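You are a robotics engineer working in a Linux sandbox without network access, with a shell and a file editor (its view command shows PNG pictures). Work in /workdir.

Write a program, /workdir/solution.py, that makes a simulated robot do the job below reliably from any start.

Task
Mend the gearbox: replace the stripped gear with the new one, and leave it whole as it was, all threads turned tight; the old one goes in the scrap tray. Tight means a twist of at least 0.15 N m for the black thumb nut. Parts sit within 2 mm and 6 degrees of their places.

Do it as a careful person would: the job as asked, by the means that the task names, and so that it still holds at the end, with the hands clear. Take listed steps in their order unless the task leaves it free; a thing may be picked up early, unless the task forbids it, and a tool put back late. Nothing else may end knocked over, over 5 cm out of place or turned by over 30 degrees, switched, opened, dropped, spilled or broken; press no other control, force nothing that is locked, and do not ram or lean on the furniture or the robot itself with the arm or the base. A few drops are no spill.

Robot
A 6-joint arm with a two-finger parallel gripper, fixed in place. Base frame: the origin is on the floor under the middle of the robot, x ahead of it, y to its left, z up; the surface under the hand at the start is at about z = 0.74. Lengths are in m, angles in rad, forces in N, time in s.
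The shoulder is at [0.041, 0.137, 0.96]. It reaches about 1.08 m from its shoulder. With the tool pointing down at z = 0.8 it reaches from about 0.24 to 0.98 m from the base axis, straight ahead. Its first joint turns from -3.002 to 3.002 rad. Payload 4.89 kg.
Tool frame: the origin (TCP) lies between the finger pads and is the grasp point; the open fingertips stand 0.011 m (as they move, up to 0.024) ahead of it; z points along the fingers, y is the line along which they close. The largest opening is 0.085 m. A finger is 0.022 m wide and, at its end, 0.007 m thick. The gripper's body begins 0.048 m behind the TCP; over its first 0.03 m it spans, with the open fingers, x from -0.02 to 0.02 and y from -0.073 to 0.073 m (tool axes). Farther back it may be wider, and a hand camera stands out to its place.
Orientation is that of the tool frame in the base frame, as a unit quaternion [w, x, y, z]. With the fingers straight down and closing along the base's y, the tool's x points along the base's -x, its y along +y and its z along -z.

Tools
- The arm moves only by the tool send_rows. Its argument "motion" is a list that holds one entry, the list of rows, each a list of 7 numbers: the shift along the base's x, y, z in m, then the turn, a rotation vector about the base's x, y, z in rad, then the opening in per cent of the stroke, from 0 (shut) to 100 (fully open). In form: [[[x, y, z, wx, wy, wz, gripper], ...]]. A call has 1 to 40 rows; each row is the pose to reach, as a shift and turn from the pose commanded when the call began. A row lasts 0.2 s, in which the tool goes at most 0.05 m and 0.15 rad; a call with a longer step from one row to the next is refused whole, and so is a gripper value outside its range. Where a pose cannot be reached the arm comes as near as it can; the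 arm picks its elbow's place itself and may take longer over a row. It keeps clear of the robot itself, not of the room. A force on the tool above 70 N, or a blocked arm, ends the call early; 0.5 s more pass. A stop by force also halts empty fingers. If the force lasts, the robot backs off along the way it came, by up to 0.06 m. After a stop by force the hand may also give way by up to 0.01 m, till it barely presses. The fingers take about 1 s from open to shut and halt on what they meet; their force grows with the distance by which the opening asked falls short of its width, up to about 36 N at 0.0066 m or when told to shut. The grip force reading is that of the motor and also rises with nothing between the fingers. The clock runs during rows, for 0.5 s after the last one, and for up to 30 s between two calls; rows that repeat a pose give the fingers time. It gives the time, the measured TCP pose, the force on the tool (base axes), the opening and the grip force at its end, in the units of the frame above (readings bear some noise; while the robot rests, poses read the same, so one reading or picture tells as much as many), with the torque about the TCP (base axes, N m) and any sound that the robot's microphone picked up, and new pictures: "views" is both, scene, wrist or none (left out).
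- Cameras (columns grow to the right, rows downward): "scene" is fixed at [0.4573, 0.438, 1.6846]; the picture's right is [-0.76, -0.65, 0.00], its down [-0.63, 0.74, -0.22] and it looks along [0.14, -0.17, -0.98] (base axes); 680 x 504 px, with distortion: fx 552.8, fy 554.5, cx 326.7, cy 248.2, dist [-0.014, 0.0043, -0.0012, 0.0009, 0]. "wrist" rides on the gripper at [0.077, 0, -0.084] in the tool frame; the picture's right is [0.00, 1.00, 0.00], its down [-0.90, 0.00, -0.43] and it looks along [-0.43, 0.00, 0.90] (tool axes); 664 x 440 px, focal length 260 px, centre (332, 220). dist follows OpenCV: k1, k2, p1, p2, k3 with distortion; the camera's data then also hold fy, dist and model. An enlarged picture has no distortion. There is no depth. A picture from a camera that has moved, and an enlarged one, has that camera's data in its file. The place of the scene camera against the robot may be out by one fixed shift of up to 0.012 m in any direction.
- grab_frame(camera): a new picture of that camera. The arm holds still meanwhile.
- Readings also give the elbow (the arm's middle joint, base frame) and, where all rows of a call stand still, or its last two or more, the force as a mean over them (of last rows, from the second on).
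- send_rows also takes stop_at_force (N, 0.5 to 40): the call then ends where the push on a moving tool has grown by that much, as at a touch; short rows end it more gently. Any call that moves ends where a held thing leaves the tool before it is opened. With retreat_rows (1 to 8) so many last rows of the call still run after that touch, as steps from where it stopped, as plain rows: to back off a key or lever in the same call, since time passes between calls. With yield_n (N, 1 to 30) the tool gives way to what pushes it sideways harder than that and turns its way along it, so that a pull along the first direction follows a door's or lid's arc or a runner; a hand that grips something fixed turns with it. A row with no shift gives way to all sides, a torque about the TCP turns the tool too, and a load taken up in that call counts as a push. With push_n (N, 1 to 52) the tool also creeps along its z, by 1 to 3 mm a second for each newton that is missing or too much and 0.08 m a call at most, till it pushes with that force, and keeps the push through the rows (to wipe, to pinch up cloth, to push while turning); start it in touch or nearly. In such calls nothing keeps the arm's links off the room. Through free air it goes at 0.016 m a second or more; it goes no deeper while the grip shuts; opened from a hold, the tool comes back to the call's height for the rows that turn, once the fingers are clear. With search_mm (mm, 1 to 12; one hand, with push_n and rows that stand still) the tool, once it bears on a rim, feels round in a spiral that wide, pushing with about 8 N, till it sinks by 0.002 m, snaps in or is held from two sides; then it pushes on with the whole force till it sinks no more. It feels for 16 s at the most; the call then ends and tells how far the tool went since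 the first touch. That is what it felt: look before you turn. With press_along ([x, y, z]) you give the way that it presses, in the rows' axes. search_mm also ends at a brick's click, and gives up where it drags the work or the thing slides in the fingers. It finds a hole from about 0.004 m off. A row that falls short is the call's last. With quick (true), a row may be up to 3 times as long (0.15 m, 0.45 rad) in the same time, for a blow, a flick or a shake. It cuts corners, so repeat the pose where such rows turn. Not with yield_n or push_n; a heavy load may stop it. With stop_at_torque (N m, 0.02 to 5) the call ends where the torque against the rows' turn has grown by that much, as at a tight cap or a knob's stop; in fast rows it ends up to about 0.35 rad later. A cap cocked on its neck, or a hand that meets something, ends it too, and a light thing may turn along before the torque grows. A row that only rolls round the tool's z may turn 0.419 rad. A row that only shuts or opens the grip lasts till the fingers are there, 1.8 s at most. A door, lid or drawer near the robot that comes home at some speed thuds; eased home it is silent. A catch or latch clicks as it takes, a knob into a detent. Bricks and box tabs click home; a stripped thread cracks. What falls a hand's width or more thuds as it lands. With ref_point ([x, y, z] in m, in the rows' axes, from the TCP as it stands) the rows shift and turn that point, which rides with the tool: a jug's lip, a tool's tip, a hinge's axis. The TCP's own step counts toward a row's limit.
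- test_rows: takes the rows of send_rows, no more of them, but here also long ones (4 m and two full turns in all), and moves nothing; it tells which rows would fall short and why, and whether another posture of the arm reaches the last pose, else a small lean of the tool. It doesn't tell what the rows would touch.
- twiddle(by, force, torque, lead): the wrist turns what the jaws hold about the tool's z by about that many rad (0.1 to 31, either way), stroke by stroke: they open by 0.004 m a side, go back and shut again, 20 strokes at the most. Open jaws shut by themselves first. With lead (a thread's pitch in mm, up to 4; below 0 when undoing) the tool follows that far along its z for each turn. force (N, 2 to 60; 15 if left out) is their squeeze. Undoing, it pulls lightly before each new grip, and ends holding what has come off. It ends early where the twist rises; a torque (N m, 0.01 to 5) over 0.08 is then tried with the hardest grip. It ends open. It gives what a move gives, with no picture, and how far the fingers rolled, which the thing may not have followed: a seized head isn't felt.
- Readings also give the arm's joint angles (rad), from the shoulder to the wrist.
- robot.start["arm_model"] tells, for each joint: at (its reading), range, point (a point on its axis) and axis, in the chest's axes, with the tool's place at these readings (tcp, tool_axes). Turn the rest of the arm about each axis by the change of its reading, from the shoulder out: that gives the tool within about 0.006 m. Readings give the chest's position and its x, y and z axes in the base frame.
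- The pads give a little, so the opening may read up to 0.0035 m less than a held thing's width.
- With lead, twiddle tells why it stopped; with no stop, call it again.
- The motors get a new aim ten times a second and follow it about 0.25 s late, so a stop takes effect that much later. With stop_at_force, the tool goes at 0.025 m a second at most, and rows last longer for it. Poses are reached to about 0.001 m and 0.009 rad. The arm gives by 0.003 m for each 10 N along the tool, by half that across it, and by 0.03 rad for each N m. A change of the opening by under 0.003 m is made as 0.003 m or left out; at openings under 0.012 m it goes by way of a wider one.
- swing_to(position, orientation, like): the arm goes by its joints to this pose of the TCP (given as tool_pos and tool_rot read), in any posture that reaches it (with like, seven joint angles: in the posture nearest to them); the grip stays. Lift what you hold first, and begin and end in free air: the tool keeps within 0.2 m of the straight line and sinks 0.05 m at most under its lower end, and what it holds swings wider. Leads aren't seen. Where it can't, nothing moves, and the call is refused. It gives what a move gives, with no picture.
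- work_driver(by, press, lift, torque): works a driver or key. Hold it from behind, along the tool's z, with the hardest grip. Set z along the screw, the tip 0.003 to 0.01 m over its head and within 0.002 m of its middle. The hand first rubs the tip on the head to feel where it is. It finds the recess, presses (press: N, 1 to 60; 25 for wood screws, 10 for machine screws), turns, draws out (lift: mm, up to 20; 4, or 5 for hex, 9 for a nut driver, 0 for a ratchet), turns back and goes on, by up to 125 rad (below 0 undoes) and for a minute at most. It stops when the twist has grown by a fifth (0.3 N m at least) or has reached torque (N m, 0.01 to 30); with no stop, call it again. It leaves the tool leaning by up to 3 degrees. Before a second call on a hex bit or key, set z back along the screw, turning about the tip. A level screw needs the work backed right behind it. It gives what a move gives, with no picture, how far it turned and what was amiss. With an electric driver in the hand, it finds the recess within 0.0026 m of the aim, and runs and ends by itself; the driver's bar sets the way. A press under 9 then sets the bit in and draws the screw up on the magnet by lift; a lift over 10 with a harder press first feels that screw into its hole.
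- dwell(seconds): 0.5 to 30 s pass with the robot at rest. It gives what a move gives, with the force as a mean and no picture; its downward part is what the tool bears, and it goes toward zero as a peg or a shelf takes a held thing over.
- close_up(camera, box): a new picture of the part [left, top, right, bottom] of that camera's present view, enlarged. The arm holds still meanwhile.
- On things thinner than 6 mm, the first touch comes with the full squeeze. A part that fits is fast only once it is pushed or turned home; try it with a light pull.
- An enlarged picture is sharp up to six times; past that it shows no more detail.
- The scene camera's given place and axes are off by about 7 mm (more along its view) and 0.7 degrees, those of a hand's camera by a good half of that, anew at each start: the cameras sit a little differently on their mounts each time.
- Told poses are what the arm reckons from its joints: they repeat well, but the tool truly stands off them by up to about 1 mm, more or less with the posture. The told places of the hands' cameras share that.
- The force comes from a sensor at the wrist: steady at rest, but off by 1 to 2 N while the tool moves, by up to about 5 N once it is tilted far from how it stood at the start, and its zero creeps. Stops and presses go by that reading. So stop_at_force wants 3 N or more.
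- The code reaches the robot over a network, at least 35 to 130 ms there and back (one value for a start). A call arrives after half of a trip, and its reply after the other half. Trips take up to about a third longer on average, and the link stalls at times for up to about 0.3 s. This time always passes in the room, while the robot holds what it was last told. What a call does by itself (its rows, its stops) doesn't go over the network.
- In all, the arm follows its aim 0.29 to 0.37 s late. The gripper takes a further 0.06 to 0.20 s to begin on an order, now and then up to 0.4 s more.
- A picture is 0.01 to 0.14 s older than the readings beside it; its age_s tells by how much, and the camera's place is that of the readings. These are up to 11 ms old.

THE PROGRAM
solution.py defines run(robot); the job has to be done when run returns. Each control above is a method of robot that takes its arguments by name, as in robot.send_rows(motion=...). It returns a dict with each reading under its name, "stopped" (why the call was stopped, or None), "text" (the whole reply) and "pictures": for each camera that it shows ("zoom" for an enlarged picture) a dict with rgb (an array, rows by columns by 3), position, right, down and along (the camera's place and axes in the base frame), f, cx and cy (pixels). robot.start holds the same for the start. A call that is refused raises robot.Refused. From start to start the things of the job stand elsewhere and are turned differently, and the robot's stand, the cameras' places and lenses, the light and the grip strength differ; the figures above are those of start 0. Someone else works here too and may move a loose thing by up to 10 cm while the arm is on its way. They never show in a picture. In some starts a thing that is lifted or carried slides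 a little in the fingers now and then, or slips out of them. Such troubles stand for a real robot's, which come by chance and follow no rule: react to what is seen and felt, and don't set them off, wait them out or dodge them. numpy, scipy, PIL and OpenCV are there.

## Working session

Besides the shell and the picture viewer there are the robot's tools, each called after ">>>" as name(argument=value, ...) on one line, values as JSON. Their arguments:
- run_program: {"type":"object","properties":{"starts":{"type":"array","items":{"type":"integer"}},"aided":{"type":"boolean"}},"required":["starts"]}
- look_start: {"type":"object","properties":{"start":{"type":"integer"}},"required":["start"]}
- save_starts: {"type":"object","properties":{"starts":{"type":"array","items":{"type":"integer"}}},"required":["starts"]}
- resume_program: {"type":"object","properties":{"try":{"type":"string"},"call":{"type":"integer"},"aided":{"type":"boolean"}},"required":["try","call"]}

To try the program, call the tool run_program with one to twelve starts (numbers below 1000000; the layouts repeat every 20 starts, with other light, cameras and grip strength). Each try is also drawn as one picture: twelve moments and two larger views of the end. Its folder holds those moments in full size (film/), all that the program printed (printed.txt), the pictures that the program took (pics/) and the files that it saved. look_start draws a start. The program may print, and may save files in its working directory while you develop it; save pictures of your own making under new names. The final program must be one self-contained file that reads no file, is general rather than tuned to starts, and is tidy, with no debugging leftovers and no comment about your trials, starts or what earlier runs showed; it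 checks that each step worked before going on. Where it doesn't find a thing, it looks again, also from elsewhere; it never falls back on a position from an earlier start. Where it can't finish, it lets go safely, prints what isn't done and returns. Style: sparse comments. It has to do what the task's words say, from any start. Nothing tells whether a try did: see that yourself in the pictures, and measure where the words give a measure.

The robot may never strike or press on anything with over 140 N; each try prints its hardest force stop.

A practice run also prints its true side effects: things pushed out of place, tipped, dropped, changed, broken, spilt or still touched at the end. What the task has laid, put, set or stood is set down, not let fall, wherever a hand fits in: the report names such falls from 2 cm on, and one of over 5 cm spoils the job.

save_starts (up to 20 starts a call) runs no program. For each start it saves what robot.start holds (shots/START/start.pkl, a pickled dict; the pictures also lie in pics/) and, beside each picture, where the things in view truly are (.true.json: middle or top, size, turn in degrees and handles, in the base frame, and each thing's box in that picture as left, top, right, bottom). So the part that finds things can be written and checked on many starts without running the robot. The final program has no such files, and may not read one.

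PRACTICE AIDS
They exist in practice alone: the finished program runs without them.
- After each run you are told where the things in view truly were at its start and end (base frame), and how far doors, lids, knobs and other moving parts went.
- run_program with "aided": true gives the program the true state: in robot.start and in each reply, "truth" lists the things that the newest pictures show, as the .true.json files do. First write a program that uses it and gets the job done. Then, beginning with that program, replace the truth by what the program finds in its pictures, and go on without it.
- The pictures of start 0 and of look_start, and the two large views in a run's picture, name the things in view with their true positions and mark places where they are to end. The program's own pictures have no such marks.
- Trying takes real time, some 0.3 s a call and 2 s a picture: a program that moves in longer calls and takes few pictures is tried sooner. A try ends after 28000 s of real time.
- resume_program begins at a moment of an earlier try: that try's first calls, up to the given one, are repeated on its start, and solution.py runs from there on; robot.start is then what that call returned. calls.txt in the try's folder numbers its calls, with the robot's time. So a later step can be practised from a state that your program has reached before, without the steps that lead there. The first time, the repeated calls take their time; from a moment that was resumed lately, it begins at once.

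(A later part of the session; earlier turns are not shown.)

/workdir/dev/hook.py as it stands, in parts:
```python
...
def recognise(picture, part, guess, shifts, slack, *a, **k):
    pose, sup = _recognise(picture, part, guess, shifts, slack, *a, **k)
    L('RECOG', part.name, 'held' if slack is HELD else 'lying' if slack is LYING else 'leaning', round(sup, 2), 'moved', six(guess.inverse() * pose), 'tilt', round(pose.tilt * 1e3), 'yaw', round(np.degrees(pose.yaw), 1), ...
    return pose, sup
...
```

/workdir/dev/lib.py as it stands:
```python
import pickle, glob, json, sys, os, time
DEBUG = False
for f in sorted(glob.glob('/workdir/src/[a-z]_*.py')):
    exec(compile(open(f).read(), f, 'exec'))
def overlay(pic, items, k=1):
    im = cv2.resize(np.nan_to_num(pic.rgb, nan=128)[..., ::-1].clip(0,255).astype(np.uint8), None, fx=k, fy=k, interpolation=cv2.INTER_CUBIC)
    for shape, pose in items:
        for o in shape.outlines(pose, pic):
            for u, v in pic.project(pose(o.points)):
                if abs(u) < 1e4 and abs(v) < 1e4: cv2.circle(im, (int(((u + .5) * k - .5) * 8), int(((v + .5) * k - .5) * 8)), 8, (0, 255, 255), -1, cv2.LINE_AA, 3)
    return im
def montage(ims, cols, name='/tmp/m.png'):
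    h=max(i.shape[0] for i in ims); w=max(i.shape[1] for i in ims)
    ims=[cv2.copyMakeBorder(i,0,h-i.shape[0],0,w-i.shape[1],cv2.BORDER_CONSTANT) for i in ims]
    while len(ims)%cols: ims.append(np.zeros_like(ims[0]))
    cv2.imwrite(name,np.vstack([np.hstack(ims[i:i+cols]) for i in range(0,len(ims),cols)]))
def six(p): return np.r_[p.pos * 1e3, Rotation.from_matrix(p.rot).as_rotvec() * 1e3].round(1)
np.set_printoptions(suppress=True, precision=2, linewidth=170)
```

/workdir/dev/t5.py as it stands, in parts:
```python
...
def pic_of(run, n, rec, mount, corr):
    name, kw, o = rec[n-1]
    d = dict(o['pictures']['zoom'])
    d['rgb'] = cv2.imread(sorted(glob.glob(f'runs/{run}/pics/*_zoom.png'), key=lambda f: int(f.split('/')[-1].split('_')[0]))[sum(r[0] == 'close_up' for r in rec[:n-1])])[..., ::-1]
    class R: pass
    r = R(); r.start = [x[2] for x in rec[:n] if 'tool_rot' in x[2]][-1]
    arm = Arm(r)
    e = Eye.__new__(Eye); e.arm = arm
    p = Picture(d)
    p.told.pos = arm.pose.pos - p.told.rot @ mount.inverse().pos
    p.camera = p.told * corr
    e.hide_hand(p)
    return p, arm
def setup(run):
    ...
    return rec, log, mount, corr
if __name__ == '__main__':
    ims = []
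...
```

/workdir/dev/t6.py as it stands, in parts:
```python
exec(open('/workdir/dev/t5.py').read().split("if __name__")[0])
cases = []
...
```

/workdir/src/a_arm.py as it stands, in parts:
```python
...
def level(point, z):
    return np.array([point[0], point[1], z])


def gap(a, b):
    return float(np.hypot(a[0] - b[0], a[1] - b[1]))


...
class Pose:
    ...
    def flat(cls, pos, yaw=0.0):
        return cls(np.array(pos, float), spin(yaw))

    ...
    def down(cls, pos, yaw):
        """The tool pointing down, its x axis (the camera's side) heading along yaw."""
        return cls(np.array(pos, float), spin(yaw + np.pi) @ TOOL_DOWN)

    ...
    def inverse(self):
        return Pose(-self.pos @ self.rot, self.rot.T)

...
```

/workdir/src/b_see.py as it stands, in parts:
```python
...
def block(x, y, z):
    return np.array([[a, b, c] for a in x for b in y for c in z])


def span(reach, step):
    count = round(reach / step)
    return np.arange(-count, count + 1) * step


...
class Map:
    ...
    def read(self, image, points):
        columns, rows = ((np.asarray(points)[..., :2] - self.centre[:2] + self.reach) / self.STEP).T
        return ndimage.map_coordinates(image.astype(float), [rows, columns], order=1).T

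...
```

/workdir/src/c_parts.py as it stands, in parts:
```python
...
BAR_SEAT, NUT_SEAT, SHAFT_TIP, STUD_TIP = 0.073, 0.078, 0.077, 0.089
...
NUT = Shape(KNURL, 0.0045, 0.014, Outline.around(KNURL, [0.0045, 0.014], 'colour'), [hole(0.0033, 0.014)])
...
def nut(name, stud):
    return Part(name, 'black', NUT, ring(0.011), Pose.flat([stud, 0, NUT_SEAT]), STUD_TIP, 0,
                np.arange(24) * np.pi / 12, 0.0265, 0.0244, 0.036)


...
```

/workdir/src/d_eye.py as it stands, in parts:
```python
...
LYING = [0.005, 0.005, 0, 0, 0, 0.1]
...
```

```bash
cd /workdir && grep -n -E ">> (install|take_off) red" runs/014_start4/log.txt; awk '/>> install red/{f=1} f' runs/014_start4/log.txt | grep -v close_up | cut -c1-250 | head -120
```

```text
156:[123 248s] >> take_off red gear
302:[216 400s] >> install red gear
[216 400s] >> install red gear
[216 400s] >> pick red gear
[217 402s]   rows 5 [108.1, -39.5, 0.1] 0.08 81 {} -> [0.7254, 0.3509, 0.8846] [0.2, 0.2, 0.0] 0.02 0.0692 -1.346  
[218 402s] RECOG red gear lying 0.86 moved [-0.3, -0.2, 0.0, 0.0, 0.0, -1.4] tilt 0 yaw -78.8 TRUTH [0.725, 0.351, 0.757] yaw -79.0 tilt 0 err [0.2, 0.2, 0.5]
[219 403s]   rows 1 [-0.2, 0.2, -0.0] -0.0 81 {} -> [0.7253, 0.3512, 0.8845] [0.2, 0.3, -0.8] 0.03 0.0692 -1.339  
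[220 408s]   rows 23 [-0.0, 0.0, -114.0] 0.0 81 {'stop_at_force': 8} -> [0.7254, 0.3515, 0.7704] [0.5, -0.2, -0.1] 0.02 0.0692 -1.339  
[221 410s]   rows 1 [0.0, 0.0, 0.0] 0.0 0 {} -> [0.7255, 0.3515, 0.7705] [0.6, -0.3, 0.2] 0.02 0.0551 -1.339  
[221 410s] >> lift red gear
[222 416s]   rows 23 [0.0, 0.0, 114.0] 0.0 0 {'stop_at_force': 12} -> [0.7249, 0.3513, 0.8845] [0.0, -0.4, -1.0] 0.01 0.0551 -1.339  
[222 416s] >> seat red gear
[223 417s]   rows 5 [-107.9, 37.3, -0.0] -0.07 0 {} -> [0.6171, 0.3889, 0.8839] [1.1, -0.3, -0.4] 0.02 0.04 -1.166 stopped in row 5: the held thing left the tool; the commanded pose is now the measured one 
[224 418s]   rows 1 [0.0, 0.0, 0.0] 0.0 0 {} -> [0.6171, 0.3889, 0.8839] [1.0, -0.3, -0.7] 0.01 0.0 -1.166  
[224 418s] >> pick red gear
[225 420s]   rows 6 [-0.3, -0.1, 0.6] 1.45 81 {'quick': True} -> [0.6171, 0.3889, 0.8844] [0.4, 0.1, -0.1] 0.01 0.0692 -2.616  
[226 420s] RECOG red gear lying 0.16 moved [-6.9, -10.6, 0.0, 0.0, 0.0, 8.0] tilt 0 yaw -82.4 TRUTH [0.677, 0.363, 0.757] yaw -149.0 tilt 178 err [-71.6, 31.4, 0.5]
[226 420s] RECOG red gear leaning 0.17 moved [-5.6, -4.4, 18.4, 235.5, -192.3, -64.0] tilt 304 yaw -87.9 TRUTH [0.677, 0.363, 0.757] yaw -149.0 tilt 178 err [-67.3, 32.1, 18.5]
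[227 424s]   rows 9 [20.2, 23.7, 145.1] -3.03 100 {'quick': True} -> [0.6365, 0.4125, 1.0299] [-0.3, 0.2, -0.4] 0.01 0.0853 0.435  
[229 426s]   rows 10 [42.2, -50.0, -145.1] 3.14 81 {'quick': True} -> [0.6792, 0.3623, 0.8845] [0.4, 0.2, -0.1] 0.02 0.0692 -2.8  
[230 426s] RECOG red gear lying 0.3 moved [-0.8, -7.1, 0.0, 0.0, 0.0, -57.2] tilt 0 yaw -93.2 TRUTH [0.677, 0.363, 0.757] yaw -149.0 tilt 178 err [-4.8, 0.4, 0.5]
[230 426s] RECOG red gear leaning 0.52 moved [-0.8, -2.2, 11.2, -19.0, -2.7, -56.3] tilt 19 yaw -93.2 TRUTH [0.677, 0.363, 0.757] yaw -149.0 tilt 178 err [0.2, 0.4, 11.7]
[231 430s]   rows 9 [-42.0, -49.9, 145.0] -3.14 100 {'quick': True} -> [0.6375, 0.3126, 1.0296] [0.5, 0.0, -0.7] 0.02 0.0853 0.291  
[233 433s]   rows 10 [41.9, 52.0, -145.0] 2.9 81 {'quick': True} -> [0.6796, 0.3648, 0.8846] [0.2, 0.0, -0.1] 0.03 0.0692 -2.555  
[234 433s] RECOG red gear lying 0.31 moved [0.4, -6.5, 0.0, 0.0, 0.0, -58.7] tilt 0 yaw -93.3 TRUTH [0.677, 0.363, 0.757] yaw -149.0 tilt 178 err [-4.2, 1.2, 0.5]
[234 433s] RECOG red gear leaning 0.66 moved [1.4, -1.2, 12.5, -15.4, 1.4, -58.1] tilt 15 yaw -93.3 TRUTH [0.677, 0.363, 0.757] yaw -149.0 tilt 178 err [1.2, 0.2, 13.0]
[235 435s]   rows 1 [-1.0, -1.5, -0.0] 0.18 81 {'quick': True} -> [0.6782, 0.3626, 0.8848] [0.6, 0.1, 0.0] 0.02 0.0692 -2.742  
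[236 440s]   rows 21 [0.1, 0.2, -101.5] 0.0 81 {'stop_at_force': 8} -> [0.6784, 0.3631, 0.7836] [0.0, 0.1, 0.5] 0.02 0.0692 -2.74  
[237 441s]   rows 1 [0.0, 0.0, 0.0] 0.0 0 {} -> [0.6784, 0.3627, 0.7901] [-0.3, -0.5, 3.1] 0.02 0.0 -2.745 stopped in row 1: the held thing left the tool; the commanded pose is now the measured one 
[238 443s]   rows 1 [0.0, 0.0, 0.0] 0.0 81 {} -> [0.6786, 0.3632, 0.7897] [0.1, -0.6, -0.7] 0.02 0.0697 -2.745  
[239 445s]   rows 8 [0.0, 0.0, 94.4] 0.0 81 {} -> [0.6784, 0.3629, 0.8835] [0.2, -0.4, -0.9] 0.01 0.0697 -2.747  
[240 447s]   rows 3 [-0.3, 0.3, 1.0] -0.0 81 {} -> [0.6782, 0.3632, 0.8849] [0.5, 0.0, -1.0] 0.02 0.0697 -2.742  
[241 447s] RECOG red gear lying 0.65 moved [-4.7, 1.2, 0.0, 0.0, 0.1, 63.3] tilt 15 yaw -89.7 TRUTH [0.679, 0.367, 0.757] yaw -145.0 tilt 178 err [0.8, 0.8, 13.0]
[241 447s] RECOG red gear leaning 0.62 moved [-4.7, 1.2, -0.0, 2.9, -2.4, 63.9] tilt 12 yaw -89.6 TRUTH [0.679, 0.367, 0.757] yaw -145.0 tilt 178 err [0.7, 0.8, 13.0]
[242 449s]   rows 1 [1.8, 4.6, -0.1] -0.18 81 {'quick': True} -> [0.6798, 0.368, 0.8847] [0.3, -0.2, -0.2] 0.0 0.0697 -2.559  
[243 454s]   rows 21 [0.0, -0.1, -101.5] 0.0 81 {'stop_at_force': 8} -> [0.6802, 0.3682, 0.7827] [0.5, 0.8, -0.2] 0.02 0.0697 -2.559  
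[244 455s]   rows 1 [0.0, 0.0, 0.0] 0.0 0 {} -> [0.6817, 0.3675, 0.79] [-0.1, 0.9, 1.5] 0.01 0.0 -2.56 stopped in row 1: the held thing left the tool; the commanded pose is now the measured one 
[245 457s]   rows 1 [0.0, 0.0, 0.0] 0.0 81 {} -> [0.6817, 0.3672, 0.789] [0.3, 0.2, -0.6] 0.02 0.0692 -2.56  
[246 459s]   rows 8 [0.0, 0.0, 94.5] 0.0 81 {} -> [0.6811, 0.367, 0.8832] [0.3, -0.5, 0.1] 0.01 0.0692 -2.56  
[247 461s]   rows 3 [-1.5, 0.8, 1.3] 0.0 81 {} -> [0.6798, 0.3682, 0.8855] [0.1, 0.7, -0.6] 0.01 0.0692 -2.555  
[248 461s] RECOG red gear lying 0.15 moved [-10.3, 6.5, 0.1, -0.0, -0.5, -39.9] tilt 15 yaw -91.9 TRUTH [0.683, 0.383, 0.757] yaw -135.0 tilt 178 err [3.2, -4.9, 13.0]
[248 461s] RECOG red gear leaning 0.37 moved [-13.4, 5.1, 6.0, 156.8, -28.6, 122.0] tilt 144 yaw -82.8 TRUTH [0.683, 0.383, 0.757] yaw -135.0 tilt 178 err [0.6, -1.7, 18.9]
[249 464s]   rows 9 [-42.4, 44.7, 144.7] -2.91 100 {'quick': True} -> [0.6378, 0.4126, 1.0304] [0.2, 0.0, -1.4] 0.01 0.0853 0.431  
[251 467s]   rows 10 [47.9, -30.0, -145.3] 3.14 81 {'quick': True} -> [0.6853, 0.383, 0.8844] [-0.1, 0.3, -0.2] 0.02 0.0692 -2.779  
[252 467s] RECOG red gear lying 0.33 moved [-0.8, -6.9, 0.0, 0.0, 0.0, -51.6] tilt 0 yaw -92.9 TRUTH [0.683, 0.383, 0.757] yaw -135.0 tilt 178 err [-4.6, 0.4, 0.5]
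[252 467s] RECOG red gear leaning 0.39 moved [-1.7, -4.7, 6.8, -303.8, 38.6, -42.9] tilt 306 yaw -92.7 TRUTH [0.683, 0.383, 0.757] yaw -135.0 tilt 178 err [0.0, 0.9, 7.0]
[253 470s]   rows 9 [-48.0, -70.1, 145.0] -3.14 100 {'quick': True} -> [0.637, 0.3127, 1.0293] [-0.1, 0.5, -0.5] 0.02 0.0853 0.288  
[255 473s]   rows 10 [48.1, 72.0, -144.9] 3.14 81 {'quick': True} -> [0.6857, 0.3848, 0.8847] [0.6, -0.1, 0.3] 0.03 0.0692 -2.775  
[256 473s] RECOG red gear lying 0.32 moved [1.6, -6.8, 0.0, 0.0, 0.0, -52.5] tilt 0 yaw -93.0 TRUTH [0.683, 0.383, 0.757] yaw -135.0 tilt 178 err [-4.5, 0.0, 0.5]
[256 473s] RECOG red gear leaning 0.62 moved [1.3, -1.4, 12.5, -12.7, 3.6, -53.7] tilt 13 yaw -93.0 TRUTH [0.683, 0.383, 0.757] yaw -135.0 tilt 178 err [1.0, 0.3, 13.0]
[257 475s]   rows 1 [-1.2, -1.4, -0.1] -0.05 81 {} -> [0.6845, 0.3831, 0.8845] [-0.5, 0.4, 0.5] 0.03 0.0692 -2.721  
[258 480s]   rows 21 [-0.1, 0.0, -101.5] 0.0 81 {'stop_at_force': 8} -> [0.6841, 0.3836, 0.7831] [0.4, 0.3, 0.2] 0.03 0.0692 -2.721  
[259 482s]   rows 1 [0.0, 0.0, 0.0] 0.0 0 {} -> [0.6866, 0.3804, 0.7957] [-0.8, -5.1, 13.9] 0.0 0.0192 -2.717 stopped in row 1: the held thing left the tool; the commanded pose is now the measured one 
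[260 484s]   rows 1 [0.0, 0.0, 0.0] 0.0 81 {} -> [0.6866, 0.3807, 0.7952] [0.1, 0.3, -0.3] 0.02 0.0692 -2.717  
[261 486s]   rows 8 [0.0, 0.0, 88.8] 0.0 81 {} -> [0.6856, 0.3829, 0.8778] [0.3, 0.2, 0.0] 0.01 0.0692 -2.717  
[262 487s]   rows 1 [1.0, -2.5, 6.7] 0.0 81 {} -> [0.6865, 0.3807, 0.8838] [0.2, 0.5, -1.0] 0.01 0.0692 -2.719  
[263 489s]   rows 3 [-2.6, 2.8, 0.2] 0.01 81 {} -> [0.6843, 0.3831, 0.8847] [0.3, -0.2, -0.1] 0.01 0.0692 -2.728  
[264 489s] RECOG red gear lying 0.65 moved [2.7, 1.0, 0.0, -0.1, -0.2, 84.6] tilt 13 yaw -88.2 TRUTH [0.684, 0.38, 0.757] yaw -144.0 tilt 178 err [0.9, 0.5, 13.0]
[264 489s] RECOG red gear leaning 0.54 moved [2.8, 0.3, -1.5, -4.7, -2.8, 85.1] tilt 17 yaw -88.1 TRUTH [0.684, 0.38, 0.757] yaw -144.0 tilt 178 err [0.2, 0.5, 11.5]
[265 490s]   rows 1 [1.0, -2.8, -0.1] -0.16 81 {'quick': True} -> [0.6851, 0.3805, 0.8846] [0.5, 0.3, -0.2] 0.02 0.0692 -2.573  
[266 495s]   rows 21 [-0.0, -0.0, -101.5] 0.0 81 {'stop_at_force': 8} -> [0.6849, 0.3806, 0.7827] [0.4, -0.1, -0.2] 0.03 0.0692 -2.573  
[267 498s]   rows 1 [0.0, 0.0, 0.0] 0.0 0 {} -> [0.6849, 0.3807, 0.7828] [0.3, 0.1, -0.3] 0.03 0.0551 -2.573  
[267 498s] >> lift red gear
[268 502s]   rows 21 [0.0, 0.0, 101.6] 0.0 0 {'stop_at_force': 12} -> [0.6846, 0.3804, 0.8848] [0.7, 0.2, -0.9] 0.01 0.0551 -2.573  
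[268 502s] >> seat red gear
[269 506s]   rows 12 [-67.6, 8.1, -0.1] -1.36 0 {} -> [0.6178, 0.3884, 0.8845] [0.2, 0.1, -0.3] 0.02 0.0551 -1.164  
[270 506s] RECOG red gear held 0.71 moved [-0.4, -0.2, -1.0, -11.8, 3.0, 2.5] tilt 13 yaw -166.0 TRUTH [0.618, 0.388, 0.859] yaw 139.0 tilt 179 err [-0.2, 0.4, 11.7]
[270 506s] RECOG red gear held 0.71 moved [-0.4, -0.2, -1.0, -12.0, 2.9, 2.5] tilt 14 yaw -166.0 TRUTH [0.618, 0.388, 0.859] yaw 139.0 tilt 179 err [-0.1, 0.4, 11.7]
[270 506s] MEASURE_GRIP [-0.1, 0.1, -21.8, -8.5, 11.5, -1328.3]
[271 506s] SURVEY [617.29, 400.5, np.float64(-1569.8)]
[272 508s]   rows 1 [-0.2, -34.4, 0.0] 0.12 0 {} -> [0.6168, 0.3538, 0.8842] [0.2, 0.5, -0.6] 0.03 0.0551 -1.325  
[273 510s]   rows 7 [0.1, 0.1, -32.1] -0.0 0 {'stop_at_force': 7} -> [0.6174, 0.3539, 0.8521] [0.1, 0.9, -0.5] 0.04 0.0551 -1.326  
[274 512s]   rows 16 [-0.1, 0.1, -30.9] -0.0 0 {'stop_at_force': 4} -> [0.6175, 0.354, 0.8386] [0.0, 0.3, 0.2] 0.03 0.0551 -1.326 stopped in row 10: the force on the tool changed by as much as was asked; the commanded pose now lies on the r 
[274 512s] LOWER height 11.3 off [ 0.3 -0.2] yaw 1
[275 514s]   rows 5 [0.0, 0.0, 0.0] 0.0 0 {'push_n': 8} -> [0.6175, 0.354, 0.8386] [-1.7, -0.4, 6.3] 0.03 0.0551 -1.326  
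[276 516s]   rows 4 [0.0, 0.0, 45.9] 0.0 0 {} -> [0.6172, 0.3537, 0.8806] [0.1, 0.2, -1.4] 0.01 0.0551 -1.326  
[277 517s]   rows 3 [0.1, 34.8, 3.9] -0.12 0 {} -> [0.6173, 0.3892, 0.8843] [0.5, 0.3, -0.7] 0.02 0.0551 -1.157  
[278 517s] RECOG red gear held 0.71 moved [0.0, 0.0, -0.1, 1.3, -0.3, -2.0] tilt 9 yaw -166.2 TRUTH [0.617, 0.389, 0.859] yaw 138.0 tilt 179 err [0.4, 0.2, 11.4]
[278 517s] RECOG red gear held 0.71 moved [0.0, 0.0, -0.1, 1.3, -0.3, -2.0] tilt 9 yaw -166.2 TRUTH [0.617, 0.389, 0.859] yaw 138.0 tilt 179 err [0.4, 0.2, 11.4]
[278 517s] MEASURE_GRIP [-0.1, 0.1, -21.9, -7.5, 10.4, -1330.3]
[279 517s] SURVEY [617.15, 400.74, np.float64(-1570.2)]
[280 519s]   rows 1 [-0.2, -34.3, 0.1] -0.12 0 {} -> [0.6174, 0.3547, 0.8849] [0.5, 0.1, -0.8] 0.03 0.0551 -1.087  
[281 521s]   rows 7 [-0.1, -0.1, -32.2] -0.0 0 {'stop_at_force': 7} -> [0.6158, 0.355, 0.8544] [0.2, 0.7, -0.5] 0.03 0.0135 -1.089 stopped in row 7: the held thing left the tool; the commanded pose is now the measured one 
[282 522s]   rows 1 [0.0, 0.0, 0.0] 0.0 0 {} -> [0.6151, 0.3554, 0.8549] [0.1, 0.4, -0.7] 0.03 0.0 -1.087  
[282 522s] >> pick red gear
[283 523s]   rows 3 [0.0, 0.0, 30.1] 0.0 0 {} -> [0.6151, 0.3551, 0.8852] [0.1, 0.3, -0.3] 0.02 0.0 -1.087  
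[284 524s]   rows 3 [0.6, 34.1, -0.2] 0.12 0 {} -> [0.6158, 0.3894, 0.8847] [0.2, -0.2, 0.0] 0.02 0.0 -1.161  
[285 524s] SURVEY [617.25, 400.51, np.float64(-1569.9)]
[286 526s]   rows 3 [0.5, -34.9, -0.1] 0.12 81 {} -> [0.6164, 0.3539, 0.8846] [0.6, 0.5, -0.5] 0.02 0.0692 -1.333  
[287 526s] RECOG red gear lying 0.31 moved [-7.0, -1.1, 0.0, 0.0, 0.0, -35.7] tilt 0 yaw -92.0 TRUTH [0.617, 0.353, 0.813] yaw 130.0 tilt 180 err [-0.8, 8.1, 0.5]
[287 526s] RECOG red gear leaning 0.73 moved [0.3, 0.1, 11.2, 0.7, 1.9, -35.4] tilt 2 yaw -92.0 TRUTH [0.617, 0.353, 0.813] yaw 130.0 tilt 180 err [0.4, 0.7, 11.7]
[288 528s]   rows 1 [0.4, -0.3, -0.0] -0.04 81 {} -> [0.6164, 0.354, 0.8845] [0.0, 0.6, -0.2] 0.01 0.0692 -1.299  
[289 531s]   rows 10 [0.3, -0.1, -46.8] -0.0 81 {'stop_at_force': 8} -> [0.6172, 0.354, 0.8386] [0.5, 0.3, 0.3] 0.03 0.0692 -1.3  
[290 533s]   rows 1 [0.0, 0.0, 0.0] 0.0 0 {} -> [0.6189, 0.354, 0.8454] [1.5, 0.9, 0.7] 0.03 0.0047 -1.3 stopped in row 1: the held thing left the tool; the commanded pose is now the measured one 
[291 535s]   rows 1 [0.0, 0.0, 0.0] 0.0 81 {} -> [0.6186, 0.3539, 0.8453] [0.3, 0.5, -0.6] 0.01 0.0697 -1.3  
[292 536s]   rows 4 [0.0, 0.0, 39.1] 0.0 81 {} -> [0.6184, 0.3539, 0.8847] [0.2, 0.0, -0.7] 0.02 0.0697 -1.3  
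[293 538s]   rows 3 [-1.1, 34.6, -0.2] -0.09 81 {} -> [0.6177, 0.389, 0.8839] [0.4, 0.3, -0.8] 0.03 0.0697 -1.161  
[294 538s] SURVEY [618.45, 399.85, np.float64(-1559.8)]
[295 539s]   rows 3 [1.6, -35.3, 0.2] 0.13 81 {} -> [0.6192, 0.354, 0.8842] [-0.3, 0.7, -0.4] 0.03 0.0697 -1.337  
[296 539s] RECOG red gear lying 0.27 moved [-7.0, -0.8, 0.0, 0.0, 0.0, -60.7] tilt 0 yaw -92.8 TRUTH [0.619, 0.353, 0.813] yaw 129.0 tilt 180 err [-1.0, 7.4, 0.5]
[296 539s] RECOG red gear leaning 0.73 moved [0.3, 0.4, 11.3, 0.6, 1.8, -60.5] tilt 2 yaw -92.8 TRUTH [0.619, 0.353, 0.813] yaw 129.0 tilt 180 err [0.3, 0.0, 11.8]
[297 542s]   rows 1 [0.3, -0.6, 0.1] -0.06 81 {} -> [0.6194, 0.3528, 0.8843] [0.1, 0.5, -0.5] 0.02 0.0697 -1.285  
[298 544s]   rows 10 [-0.0, 0.1, -46.7] -0.0 81 {'stop_at_force': 8} -> [0.6198, 0.3529, 0.8377] [-0.6, 0.3, 0.2] 0.03 0.0697 -1.285  
[299 546s]   rows 1 [0.0, 0.0, 0.0] 0.0 0 {} -> [0.6195, 0.353, 0.8378] [-0.7, -0.2, 0.3] 0.04 0.0551 -1.285  
[299 546s] >> lift red gear
[300 549s]   rows 10 [0.0, 0.0, 46.8] 0.0 0 {'stop_at_force': 12} -> [0.6196, 0.3531, 0.8847] [-0.1, -0.1, -0.7] 0.02 0.0551 -1.285  
[300 549s] >> seat red gear
[301 550s]   rows 3 [-0.9, 34.9, -0.1] -0.06 0 {} -> [0.619, 0.388, 0.8846] [0.0, 0.2, -0.3] 0.04 0.0551 -1.178  
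[302 550s] RECOG red gear held 0.71 moved [-0.3, 0.2, -0.3, 0.7, -2.8, 0.1] tilt 3 yaw -96.1 TRUTH [0.619, 0.388, 0.86] yaw 125.0 tilt 180 err [0.1, 0.3, 11.3]
[302 550s] RECOG red gear held 0.71 moved [-0.3, 0.2, -0.3, 0.7, -2.8, 0.1] tilt 3 yaw -96.1 TRUTH [0.619, 0.388, 0.86] yaw 125.0 tilt 180 err [0.1, 0.3, 11.3]
[302 550s] MEASURE_GRIP [-0.3, 0.1, -21.3, 2.7, -2.5, -121.5]
[303 550s] SURVEY [618.49, 400.21, np.float64(-1559.1)]
[304 552s]   rows 1 [0.3, -34.5, -0.0] 0.12 0 {} -> [0.619, 0.3535, 0.8848] [0.0, 0.3, -0.5] 0.04 0.0551 -1.339  
[305 554s]   rows 7 [0.0, -0.0, -32.8] 0.0 0 {'stop_at_force': 7} -> [0.619, 0.3535, 0.852] [0.3, 0.5, 0.1] 0.04 0.0551 -1.339  
[306 557s]   rows 16 [0.0, -0.0, -31.1] 0.0 0 {'stop_at_force': 4} -> [0.6192, 0.3534, 0.8378] [0.1, 0.3, 0.7] 0.04 0.0551 -1.339 stopped in row 10: the force on the tool changed by as much as was asked; the commanded pose now lies on the r 
[306 557s] LOWER height 11.0 off [0.2 0. ] yaw -5
[307 559s]   rows 5 [0.0, 0.0, 0.0] 0.0 0 {'push_n': 8} -> [0.6192, 0.3534, 0.8378] [-1.8, -0.6, 7.2] 0.04 0.0551 -1.339  
[308 560s]   rows 4 [0.0, 0.0, 46.7] 0.0 0 {} -> [0.6189, 0.3531, 0.8811] [0.2, 0.6, -0.4] 0.02 0.0551 -1.347  
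[309 562s]   rows 3 [-0.3, 35.1, 3.4] -0.13 0 {} -> [0.6185, 0.3886, 0.8843] [0.0, 0.3, -0.6] 0.03 0.0551 -1.173  
[310 562s] RECOG red gear held 0.71 moved [0.0, 0.0, -0.0, 0.2, -0.8, 0.9] tilt 1 yaw -96.4 TRUTH [0.618, 0.389, 0.859] yaw 125.0 tilt 180 err [0.6, -0.1, 12.0]
[310 562s] RECOG red gear held 0.71 moved [0.0, 0.0, -0.0, 0.2, -0.8, 0.9] tilt 1 yaw -96.4 TRUTH [0.618, 0.389, 0.859] yaw 125.0 tilt 180 err [0.6, -0.1, 12.0]
[310 562s] MEASURE_GRIP [-0.2, 0.1, -21.3, 2.8, -3.3, -120.6]
```

```bash
cd /workdir && for s in 14 16; do echo == $s; grep -B6 -A12 "left the tool" runs/014_start$s/log.txt | grep -v close_up | cut -c1-215; done; echo SLIDES; python3 - <<'E'
import re,glob,numpy as np
for f in sorted(glob.glob('/workdir/runs/01[34]_*/log.txt')):
    for l in open(f):
        m=re.search(r'RECOG (.*) (held|lying|leaning) ([\d.]+) moved (\[.*?\])',l)
        if m and 'start4/' not in f:
            v=np.array(eval(m[4])); 
            if m[2]=='held' and 'nut' in m[1] and '013' in f: continue
            if (m[2]=='held' and (np.abs(v[:3]).max()>1.2 or np.abs(v[3:]).max()>30)) or float(m[3])<0.55: print(f.split('/')[-2], l.strip()[:190])
E
```

```text
== 14
[133 266s] >> park red gear
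[134 268s]   rows 4 [108.0, -4.3, 0.1] 0.2 0 {} -> [0.725, 0.299, 0.8842] [-0.2, -0.3, 0.1] -0.01 0.0552 -1.408  
[135 268s] RECOG red gear held 0.84 moved [-0.1, 0.0, 0.6, 2.0, -3.2, 1.8] tilt 8 yaw -78.7 TRUTH [0.725, 0.299, 0.871] yaw -79.0 tilt 0 err [-0.0, 0.2, 0.6]
[135 268s] MEASURE_GRIP [-0.3, 0.1, -20.6, 7.9, -3.1, 121.7]
[136 269s]   rows 1 [0.2, -0.0, 0.0] -0.0 0 {} -> [0.7262, 0.2995, 0.8845] [-0.4, -0.3, 0.1] -0.01 0.0552 -1.407  
[137 270s]   rows 21 [-0.2, -0.1, -102.4] 0.0 0 {'stop_at_force': 7} -> [0.7259, 0.2995, 0.8648] [-0.5, -0.2, 0.6] 0.0 0.0161 -1.408 stopped in row 4: the held thing left the tool; the commanded pose is now the meas
[138 271s]   rows 1 [0.0, 0.0, 0.0] 0.0 0 {} -> [0.7258, 0.2996, 0.8651] [-0.4, -0.4, 0.9] 0.01 0.0 -1.408  
[138 271s] >> pick red gear
[139 273s]   rows 2 [0.0, 0.0, 19.5] 0.0 0 {} -> [0.7259, 0.2997, 0.8846] [0.5, -0.1, -0.2] -0.02 0.0 -1.408  
[140 274s]   rows 3 [0.1, 0.3, -0.1] 0.0 81 {} -> [0.7258, 0.2997, 0.8845] [0.4, -0.1, 0.1] -0.01 0.0691 -1.408  
[141 274s] RECOG red gear lying 0.85 moved [-0.2, -0.6, 0.0, 0.0, 0.0, -0.8] tilt 0 yaw -78.8 TRUTH [0.725, 0.299, 0.757] yaw -79.0 tilt 0 err [0.2, 0.9, 0.3]
[142 275s]   rows 1 [-0.7, 0.1, -0.1] -0.0 81 {} -> [0.7258, 0.2997, 0.8845] [0.5, 0.0, 0.1] -0.02 0.0691 -1.408  
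[143 280s]   rows 23 [-0.2, 0.1, -114.1] 0.0 81 {'stop_at_force': 8} -> [0.7255, 0.2997, 0.77] [0.8, 0.0, 1.2] 0.0 0.0691 -1.408  
[144 283s]   rows 1 [0.0, 0.0, 0.0] 0.0 0 {} -> [0.7256, 0.2998, 0.7703] [0.9, 0.0, 1.0] 0.01 0.0552 -1.408  
[144 283s] >> lift red gear
[145 288s]   rows 23 [0.0, 0.0, 114.1] 0.0 0 {'stop_at_force': 12} -> [0.7253, 0.2996, 0.8839] [0.0, -0.3, -0.2] 0.0 0.0552 -1.408  
[145 288s] >> park red gear
== 16
[53 106s]   rows 1 [0.0, 0.0, 0.0] 0.0 0 {} -> [0.667, 0.2607, 0.8594] [0.1, -1.2, -0.1] 0.0 0.0241 2.805  
[54 109s]   rows 14 [0.0, 0.0, 0.9] 5.61 0 {'quick': True} -> [0.6668, 0.2608, 0.8601] [-0.1, 0.2, -0.3] 0.0 0.0241 -2.801  
[55 111s]   rows 5 [0.0, 0.0, 3.0] 0.0 0 {} -> [0.6671, 0.2608, 0.8629] [-0.2, -0.2, 0.0] -0.01 0.0241 -2.8  
[55 111s] >> lift nut at the drum end
[56 113s]   rows 5 [0.0, 0.0, 21.1] 0.0 0 {'stop_at_force': 12} -> [0.6668, 0.2607, 0.8839] [-0.4, -0.1, -0.8] -0.02 0.0241 -2.8  
[56 113s] >> park nut at the drum end
[57 115s]   rows 11 [-110.9, -59.4, 0.0] -1.43 0 {} -> [0.5876, 0.2188, 0.8838] [0.1, 0.3, 0.1] -0.03 0.0 -1.831 stopped in row 8: the held thing left the tool; the commanded pose is now the measured one ['heard: th
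[58 116s]   rows 1 [0.0, 0.0, 0.0] 0.0 0 {} -> [0.5877, 0.2188, 0.8839] [0.1, 0.3, 0.3] -0.02 0.0 -1.831  
[58 116s] >> pick nut at the drum end
[59 118s]   rows 4 [0.1, 0.0, 0.1] -0.78 42 {'quick': True} -> [0.5877, 0.2189, 0.8838] [0.7, -0.1, -0.3] 0.0 0.036 -1.045  
[60 118s] RECOG nut at the drum end lying 0.22 moved [-1.7, 1.0, 0.0, 0.0, 0.0, 0.0] tilt 0 yaw -66.1 TRUTH [0.681, 0.156, 0.756] yaw -52.0 tilt 0 err [-93.1, 64.8, -0.1]
[60 118s] RECOG nut at the drum end leaning 0.14 moved [1.1, 6.2, -1.1, 177.4, -185.2, 0.9] tilt 256 yaw -67.0 TRUTH [0.681, 0.156, 0.756] yaw -52.0 tilt 0 err [-88.8, 65.0, -1.4]
[61 120s]   rows 7 [74.2, 128.4, 145.1] -1.2 100 {'quick': True} -> [0.6619, 0.3475, 1.0289] [-0.4, 0.1, -0.5] -0.01 0.0851 0.321  
[63 123s]   rows 8 [18.0, -190.1, -145.0] 1.57 42 {'quick': True} -> [0.68, 0.1569, 0.8836] [-0.1, -0.4, -0.1] -0.02 0.0364 -1.532  
[64 123s] RECOG nut at the drum end lying 0.83 moved [1.3, 0.7, 0.0, 0.0, 0.0, 0.0] tilt 0 yaw -89.9 TRUTH [0.681, 0.156, 0.756] yaw -52.0 tilt 0 err [-0.4, 0.0, -0.1]
[65 125s]   rows 4 [0.7, -1.2, 0.1] -1.31 42 {'quick': True} -> [0.6809, 0.1563, 0.8842] [0.1, 0.0, 0.2] -0.03 0.0364 -0.225  
SLIDES
013_start0 [207 370s] RECOG blue gear lying 0.09 moved [-10.2, 10.1, 0.0, 0.0, 0.0, -1210.7] tilt 0 yaw -159.4 TRUTH [0.806, 0.406, 0.757] yaw -90.0 tilt 0 err [-21.1, -44.5, -0.1]
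013_start0 [207 370s] RECOG blue gear leaning 0.12 moved [-11.5, 8.9, -2.2, 141.8, 298.0, -631.8] tilt 324 yaw -126.2 TRUTH [0.806, 0.406, 0.757] yaw -90.0 tilt 0 err [-24.1, -45.1, -2.7]
014_start11 [152 289s] RECOG blue gear held 0.67 moved [0.7, 0.4, 0.4, 2.1, -6.6, -726.3] tilt 4 yaw -74.3 TRUTH [0.812, 0.33, 0.86] yaw -33.0 tilt 0 err [-0.3, -0.4, 0.1]
014_start11 [152 289s] RECOG blue gear held 0.67 moved [0.7, 0.4, 0.4, 2.1, -6.6, -726.3] tilt 4 yaw -74.3 TRUTH [0.812, 0.33, 0.86] yaw -33.0 tilt 0 err [-0.3, -0.4, 0.1]
014_start11 [188 355s] RECOG new gear held 0.65 moved [0.6, -0.4, 0.8, -0.2, -7.4, -1207.5] tilt 10 yaw -122.6 TRUTH [0.717, 0.289, 0.86] yaw 127.0 tilt 1 err [-0.1, -0.2, 0.7]
014_start11 [188 355s] RECOG new gear held 0.65 moved [0.6, -0.4, 0.8, -0.2, -7.4, -1207.5] tilt 10 yaw -122.6 TRUTH [0.717, 0.289, 0.86] yaw 127.0 tilt 1 err [-0.1, -0.2, 0.7]
014_start11 [261 478s] RECOG nut at the drum end held 0.98 moved [-1.5, -0.2, -4.4, -0.1, -7.8, 0.1] tilt 11 yaw -89.2 TRUTH [0.717, 0.291, 0.86] yaw -78.0 tilt 1 err [-0.8, -0.3, -0.3]
014_start11 [332 595s] RECOG nut at the motor end lying 0.53 moved [-0.4, 0.2, 0.0, 0.0, 0.0, 0.0] tilt 0 yaw -89.5 TRUTH [0.606, 0.45, 0.756] yaw -95.0 tilt 0 err [-0.2, 0.5, -0.6]
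014_start11 [338 610s] RECOG nut at the motor end held 1.0 moved [-1.5, -0.0, -4.6, 0.0, -8.3, 0.1] tilt 16 yaw -89.8 TRUTH [0.717, 0.291, 0.858] yaw -95.0 tilt 1 err [-0.7, -0.4, 0.4]
014_start12 [207 392s] RECOG blue gear lying 0.1 moved [-10.0, -0.3, 0.0, 0.0, 0.0, 1311.2] tilt 0 yaw -14.9 TRUTH [0.741, 0.417, 0.757] yaw -90.0 tilt 0 err [-16.7, -55.6, -0.2]
014_start12 [207 392s] RECOG blue gear leaning 0.1 moved [-8.1, 10.6, 12.5, 13.0, 340.4, 465.1] tilt 338 yaw -62.3 TRUTH [0.741, 0.417, 0.757] yaw -90.0 tilt 0 err [-5.3, -60.1, 11.9]
014_start13 [207 393s] RECOG blue gear lying 0.1 moved [-2.3, 0.5, 0.0, 0.0, 0.0, 967.0] tilt 0 yaw -34.7 TRUTH [0.766, 0.516, 0.757] yaw -91.0 tilt 0 err [-38.8, -63.4, 0.1]
014_start13 [207 393s] RECOG blue gear leaning 0.1 moved [-13.6, 11.9, 8.8, -260.4, 212.8, -14.4] tilt 336 yaw -92.5 TRUTH [0.766, 0.516, 0.757] yaw -91.0 tilt 0 err [-25.4, -53.7, 8.5]
014_start13 [271 505s] RECOG nut at the drum end held 0.98 moved [-1.7, 0.4, -4.7, -0.3, -8.0, -0.0] tilt 3 yaw -90.2 TRUTH [0.617, 0.391, 0.859] yaw -92.0 tilt 1 err [0.1, 0.1, 0.1]
014_start13 [336 623s] RECOG nut at the motor end lying 0.52 moved [-0.2, 0.5, 0.0, 0.0, 0.0, 0.0] tilt 0 yaw -90.2 TRUTH [0.509, 0.55, 0.756] yaw -104.0 tilt 0 err [0.1, -0.2, 0.1]
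014_start13 [342 638s] RECOG nut at the motor end held 1.0 moved [-1.8, 0.1, -4.8, -0.1, -8.0, 0.0] tilt 9 yaw -90.1 TRUTH [0.617, 0.39, 0.86] yaw -104.0 tilt 1 err [0.6, 0.1, 0.3]
014_start14 [255 480s] RECOG top bar held 0.9 moved [0.1, 0.4, -1.9, -0.0, -18.7, 2.3] tilt 18 yaw -90.4 TRUTH [0.617, 0.338, 0.864] yaw -90.0 tilt 0 err [0.7, 0.3, 1.3]
014_start14 [273 510s] RECOG nut at the drum end held 1.0 moved [-1.1, 0.0, -4.5, -0.1, -10.2, -0.0] tilt 12 yaw -90.2 TRUTH [0.617, 0.34, 0.859] yaw -90.0 tilt 1 err [0.4, -0.4, 1.4]
014_start15 [189 366s] RECOG new gear lying 0.11 moved [10.7, -7.0, 0.0, 0.0, 0.0, -451.5] tilt 0 yaw -90.0 TRUTH [0.605, 0.284, 0.757] yaw -66.0 tilt 0 err [50.9, -77.8, 0.5]
014_start15 [189 366s] RECOG new gear leaning 0.1 moved [-7.7, 6.5, 15.9, 6.3, 9.4, -697.5] tilt 11 yaw -104.1 TRUTH [0.605, 0.284, 0.757] yaw -66.0 tilt 0 err [55.0, -55.5, 16.4]
014_start15 [271 512s] RECOG nut at the drum end held 0.98 moved [-1.2, -0.1, -4.7, 0.0, -2.0, -0.0] tilt 5 yaw -90.0 TRUTH [0.617, 0.49, 0.859] yaw -99.0 tilt 0 err [0.5, -0.5, 0.6]
014_start15 [336 639s] RECOG nut at the motor end held 0.98 moved [-1.3, -0.6, -4.7, -0.1, 0.8, -0.0] tilt 7 yaw -105.0 TRUTH [0.617, 0.49, 0.859] yaw -126.0 tilt 0 err [0.7, -0.6, 1.2]
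014_start16 [60 118s] RECOG nut at the drum end lying 0.22 moved [-1.7, 1.0, 0.0, 0.0, 0.0, 0.0] tilt 0 yaw -66.1 TRUTH [0.681, 0.156, 0.756] yaw -52.0 tilt 0 err [-93.1, 64.8, -0.1]
014_start16 [60 118s] RECOG nut at the drum end leaning 0.14 moved [1.1, 6.2, -1.1, 177.4, -185.2, 0.9] tilt 256 yaw -67.0 TRUTH [0.681, 0.156, 0.756] yaw -52.0 tilt 0 err [-88.8, 65.0, -1.4]
014_start16 [183 356s] RECOG stripped gear held 0.86 moved [0.5, 0.5, 3.3, -0.6, -8.0, -1.3] tilt 7 yaw -91.7 TRUTH [0.694, 0.597, 0.863] yaw -92.0 tilt 0 err [-1.6, -0.0, 0.7]
014_start16 [200 390s] RECOG new gear held 0.68 moved [0.6, 0.1, 2.8, -4.8, -8.5, 1209.9] tilt 9 yaw -20.4 TRUTH [0.667, 0.339, 0.863] yaw 90.0 tilt 0 err [-0.3, -0.2, -0.3]
014_start16 [200 390s] RECOG new gear held 0.68 moved [0.6, 0.1, 2.8, -4.8, -8.5, 1209.9] tilt 9 yaw -20.4 TRUTH [0.667, 0.339, 0.863] yaw 90.0 tilt 0 err [-0.3, -0.2, -0.3]
014_start16 [273 519s] RECOG nut at the drum end held 0.96 moved [-0.2, 1.6, -4.6, -4.8, -1.2, 0.0] tilt 7 yaw -14.8 TRUTH [0.667, 0.34, 0.86] yaw 23.0 tilt 1 err [-0.2, 0.5, 0.3]
014_start16 [336 639s] RECOG nut at the motor end lying 0.53 moved [-0.0, -0.2, 0.0, 0.0, 0.0, 0.0] tilt 0 yaw -89.7 TRUTH [0.556, 0.501, 0.756] yaw -99.0 tilt 0 err [-0.9, 0.4, -0.1]
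014_start16 [342 654s] RECOG nut at the motor end held 0.98 moved [-1.8, -0.1, -4.9, 0.0, -10.1, 0.0] tilt 2 yaw -90.2 TRUTH [0.666, 0.341, 0.859] yaw -99.0 tilt 0 err [-0.4, -0.1, 0.8]
014_start2 [319 576s] RECOG nut at the motor end lying 0.5 moved [-0.2, -0.2, 0.0, 0.0, 0.0, 0.0] tilt 0 yaw -89.5 TRUTH [0.506, 0.451, 0.756] yaw -97.0 tilt 0 err [-0.1, 0.0, -0.2]
014_start2 [325 590s] RECOG nut at the motor end held 1.0 moved [-1.6, 0.4, -5.2, -0.1, -10.3, -0.1] tilt 13 yaw -90.0 TRUTH [0.617, 0.29, 0.858] yaw -97.0 tilt 1 err [0.2, -0.4, 0.8]
014_start5 [262 465s] RECOG nut at the drum end lying 0.2 moved [-1.1, -6.3, 0.0, 0.0, 0.0, 0.0] tilt 6 yaw -89.6 TRUTH [0.541, 0.134, 0.756] yaw -87.0 tilt 0 err [-39.0, 65.4, 4.3]
014_start5 [262 465s] RECOG nut at the drum end leaning 0.16 moved [6.0, -6.2, -5.5, -184.1, -224.7, -2.1] tilt 289 yaw -88.6 TRUTH [0.541, 0.134, 0.756] yaw -87.0 tilt 0 err [-37.6, 59.8, -1.5]
014_start5 [272 484s] RECOG nut at the drum end held 0.98 moved [-1.4, 0.3, -3.8, 0.0, 1.1, -0.0] tilt 7 yaw -89.8 TRUTH [0.617, 0.34, 0.859] yaw -88.0 tilt 1 err [0.3, 0.0, 1.3]
014_start6 [152 300s] RECOG blue gear held 0.68 moved [0.1, -0.1, 0.2, -5.9, -9.1, 1204.9] tilt 11 yaw 36.5 TRUTH [0.714, 0.495, 0.86] yaw -33.0 tilt 0 err [-0.0, 0.2, 0.1]
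014_start6 [152 300s] RECOG blue gear held 0.68 moved [0.1, -0.1, 0.2, -5.9, -9.1, 1204.9] tilt 11 yaw 36.5 TRUTH [0.714, 0.495, 0.86] yaw -33.0 tilt 0 err [-0.0, 0.2, 0.1]
014_start6 [260 490s] RECOG nut at the drum end held 1.0 moved [-1.0, 0.3, -2.8, 0.0, 6.9, 0.0] tilt 13 yaw -90.1 TRUTH [0.617, 0.441, 0.861] yaw -96.0 tilt 1 err [-0.1, -0.7, 0.8]
014_start6 [319 602s] RECOG nut at the motor end lying 0.5 moved [-0.1, -0.1, 0.0, 0.0, 0.0, 0.0] tilt 0 yaw -90.0 TRUTH [0.52, 0.6, 0.756] yaw -109.0 tilt 0 err [0.3, -0.1, -0.1]
014_start6 [325 616s] RECOG nut at the motor end held 1.0 moved [-1.2, 0.6, -4.9, -0.2, -11.2, -0.0] tilt 14 yaw -90.0 TRUTH [0.617, 0.439, 0.858] yaw -109.0 tilt 1 err [-0.2, -0.6, 1.0]
014_start7 [323 555s] RECOG nut at the motor end lying 0.53 moved [0.1, -0.5, 0.0, 0.0, 0.0, 0.0] tilt 0 yaw -89.7 TRUTH [0.505, 0.5, 0.756] yaw -101.0 tilt 0 err [0.3, -0.4, -0.1]
014_start7 [329 569s] RECOG nut at the motor end held 1.0 moved [-1.9, 0.2, -4.9, -0.1, -11.9, -0.0] tilt 17 yaw -90.2 TRUTH [0.617, 0.34, 0.859] yaw -101.0 tilt 1 err [0.4, -0.7, 0.2]
014_start8 [152 295s] RECOG blue gear held 0.68 moved [-0.0, -0.3, -0.0, 4.5, -6.6, -1208.9] tilt 7 yaw -102.0 TRUTH [0.811, 0.409, 0.86] yaw -33.0 tilt 0 err [-0.8, 0.8, -0.1]
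014_start8 [152 295s] RECOG blue gear held 0.68 moved [-0.0, -0.3, -0.0, 4.5, -6.6, -1208.9] tilt 7 yaw -102.0 TRUTH [0.811, 0.409, 0.86] yaw -33.0 tilt 0 err [-0.8, 0.8, -0.1]
014_start8 [323 597s] RECOG nut at the motor end held 0.98 moved [-1.7, 0.2, -4.7, -0.0, -9.1, 0.1] tilt 13 yaw -89.9 TRUTH [0.717, 0.439, 0.86] yaw -105.0 tilt 1 err [0.3, 0.6, -0.4]
```

```bash
cd /workdir && cat > dev/t7.py <<'E'
exec(open('/workdir/dev/t5.py').read().split("if __name__")[0])
cases = []
for run in sorted(glob.glob('runs/014_*')):
    run = run[5:]
    rec, log, mount, corr = setup(run)
    z0 = eval(re.findall(r'CALIBRATE \(\[.*?\], (\[.*?\])', log)[-1])[2] / 1e3
    for n, kind, c in re.findall(r'\[(\d+) \d+s\] RECOG nut.* (held|lying) .*TRUTH (\[.*?\])', log):
        c = np.array(eval(c)); n = int(n)
        p, arm = pic_of(run, n, rec, mount, corr)
        if gap(arm.pose.pos, c) > 0.02: continue
        if kind == 'held':
            if n > 150: continue
            g = arm.pose * Pose.down([0,0,0.0265],0).inverse()
        else:
            kind = 'mat' if c[2] < 0.8 else 'bar'
            g = Pose.flat(level(c, z0 + (NUT_SEAT if kind == 'bar' else 0)), arm.pose.yaw)
        cases.append((kind, p, g))
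pickle.dump(cases, open('/tmp/nutcases.pkl', 'wb'))
ims = []
for kind in ('mat', 'bar'):
    for k, p, g in [c for c in cases if c[0] == kind][:9:3]:
        part = nut('n', 0)
        pose, s = recognise(p, part, g, block(span(0.004, 0.001), span(0.004, 0.001), [0]), LYING)
        ims.append(overlay(p, [(NUT, pose)], 2)[200:680, 420:900])
montage(ims, 3)
print(len(cases))
E
rm -f /tmp/m.png; python3 dev/t7.py
```

```text
Traceback (most recent call last):
  File "/workdir/dev/t7.py", line 9, in <module>
    p, arm = pic_of(run, n, rec, mount, corr)
             ~~~~~~^^^^^^^^^^^^^^^^^^^^^^^^^^
  File "<string>", line 12, in pic_of
  File "/workdir/src/a_arm.py", line 114, in __init__
    self.shoulder = np.add(robot.start['chest position'], robot.start['arm_model']['point'][0])
                                                          ~~~~~~~~~~~^^^^^^^^^^^^^
KeyError: 'arm_model'
```

View /tmp/m.png

```text
The path /tmp/m.png does not exist. Please provide a valid path.
```

```bash
cd /workdir && python3 - <<'E'
s=open('dev/t5.py').read()
s=s.replace("r.start = [x[2] for x in rec[:n] if 'tool_rot' in x[2]][-1]","r.start = {'arm_model': {'point': [[0.06, 0, 0]]}, **[x[2] for x in rec[:n] if 'tool_rot' in x[2]][-1]}")
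open('dev/t5.py','w').write(s)
E
python3 dev/t7.py && python3 -c "import mujoco" ; nproc; free -g | head -2
```

```text
105
2
               total        used        free      shared  buff/cache   available
Mem:               3           0           2           0           0           3
```

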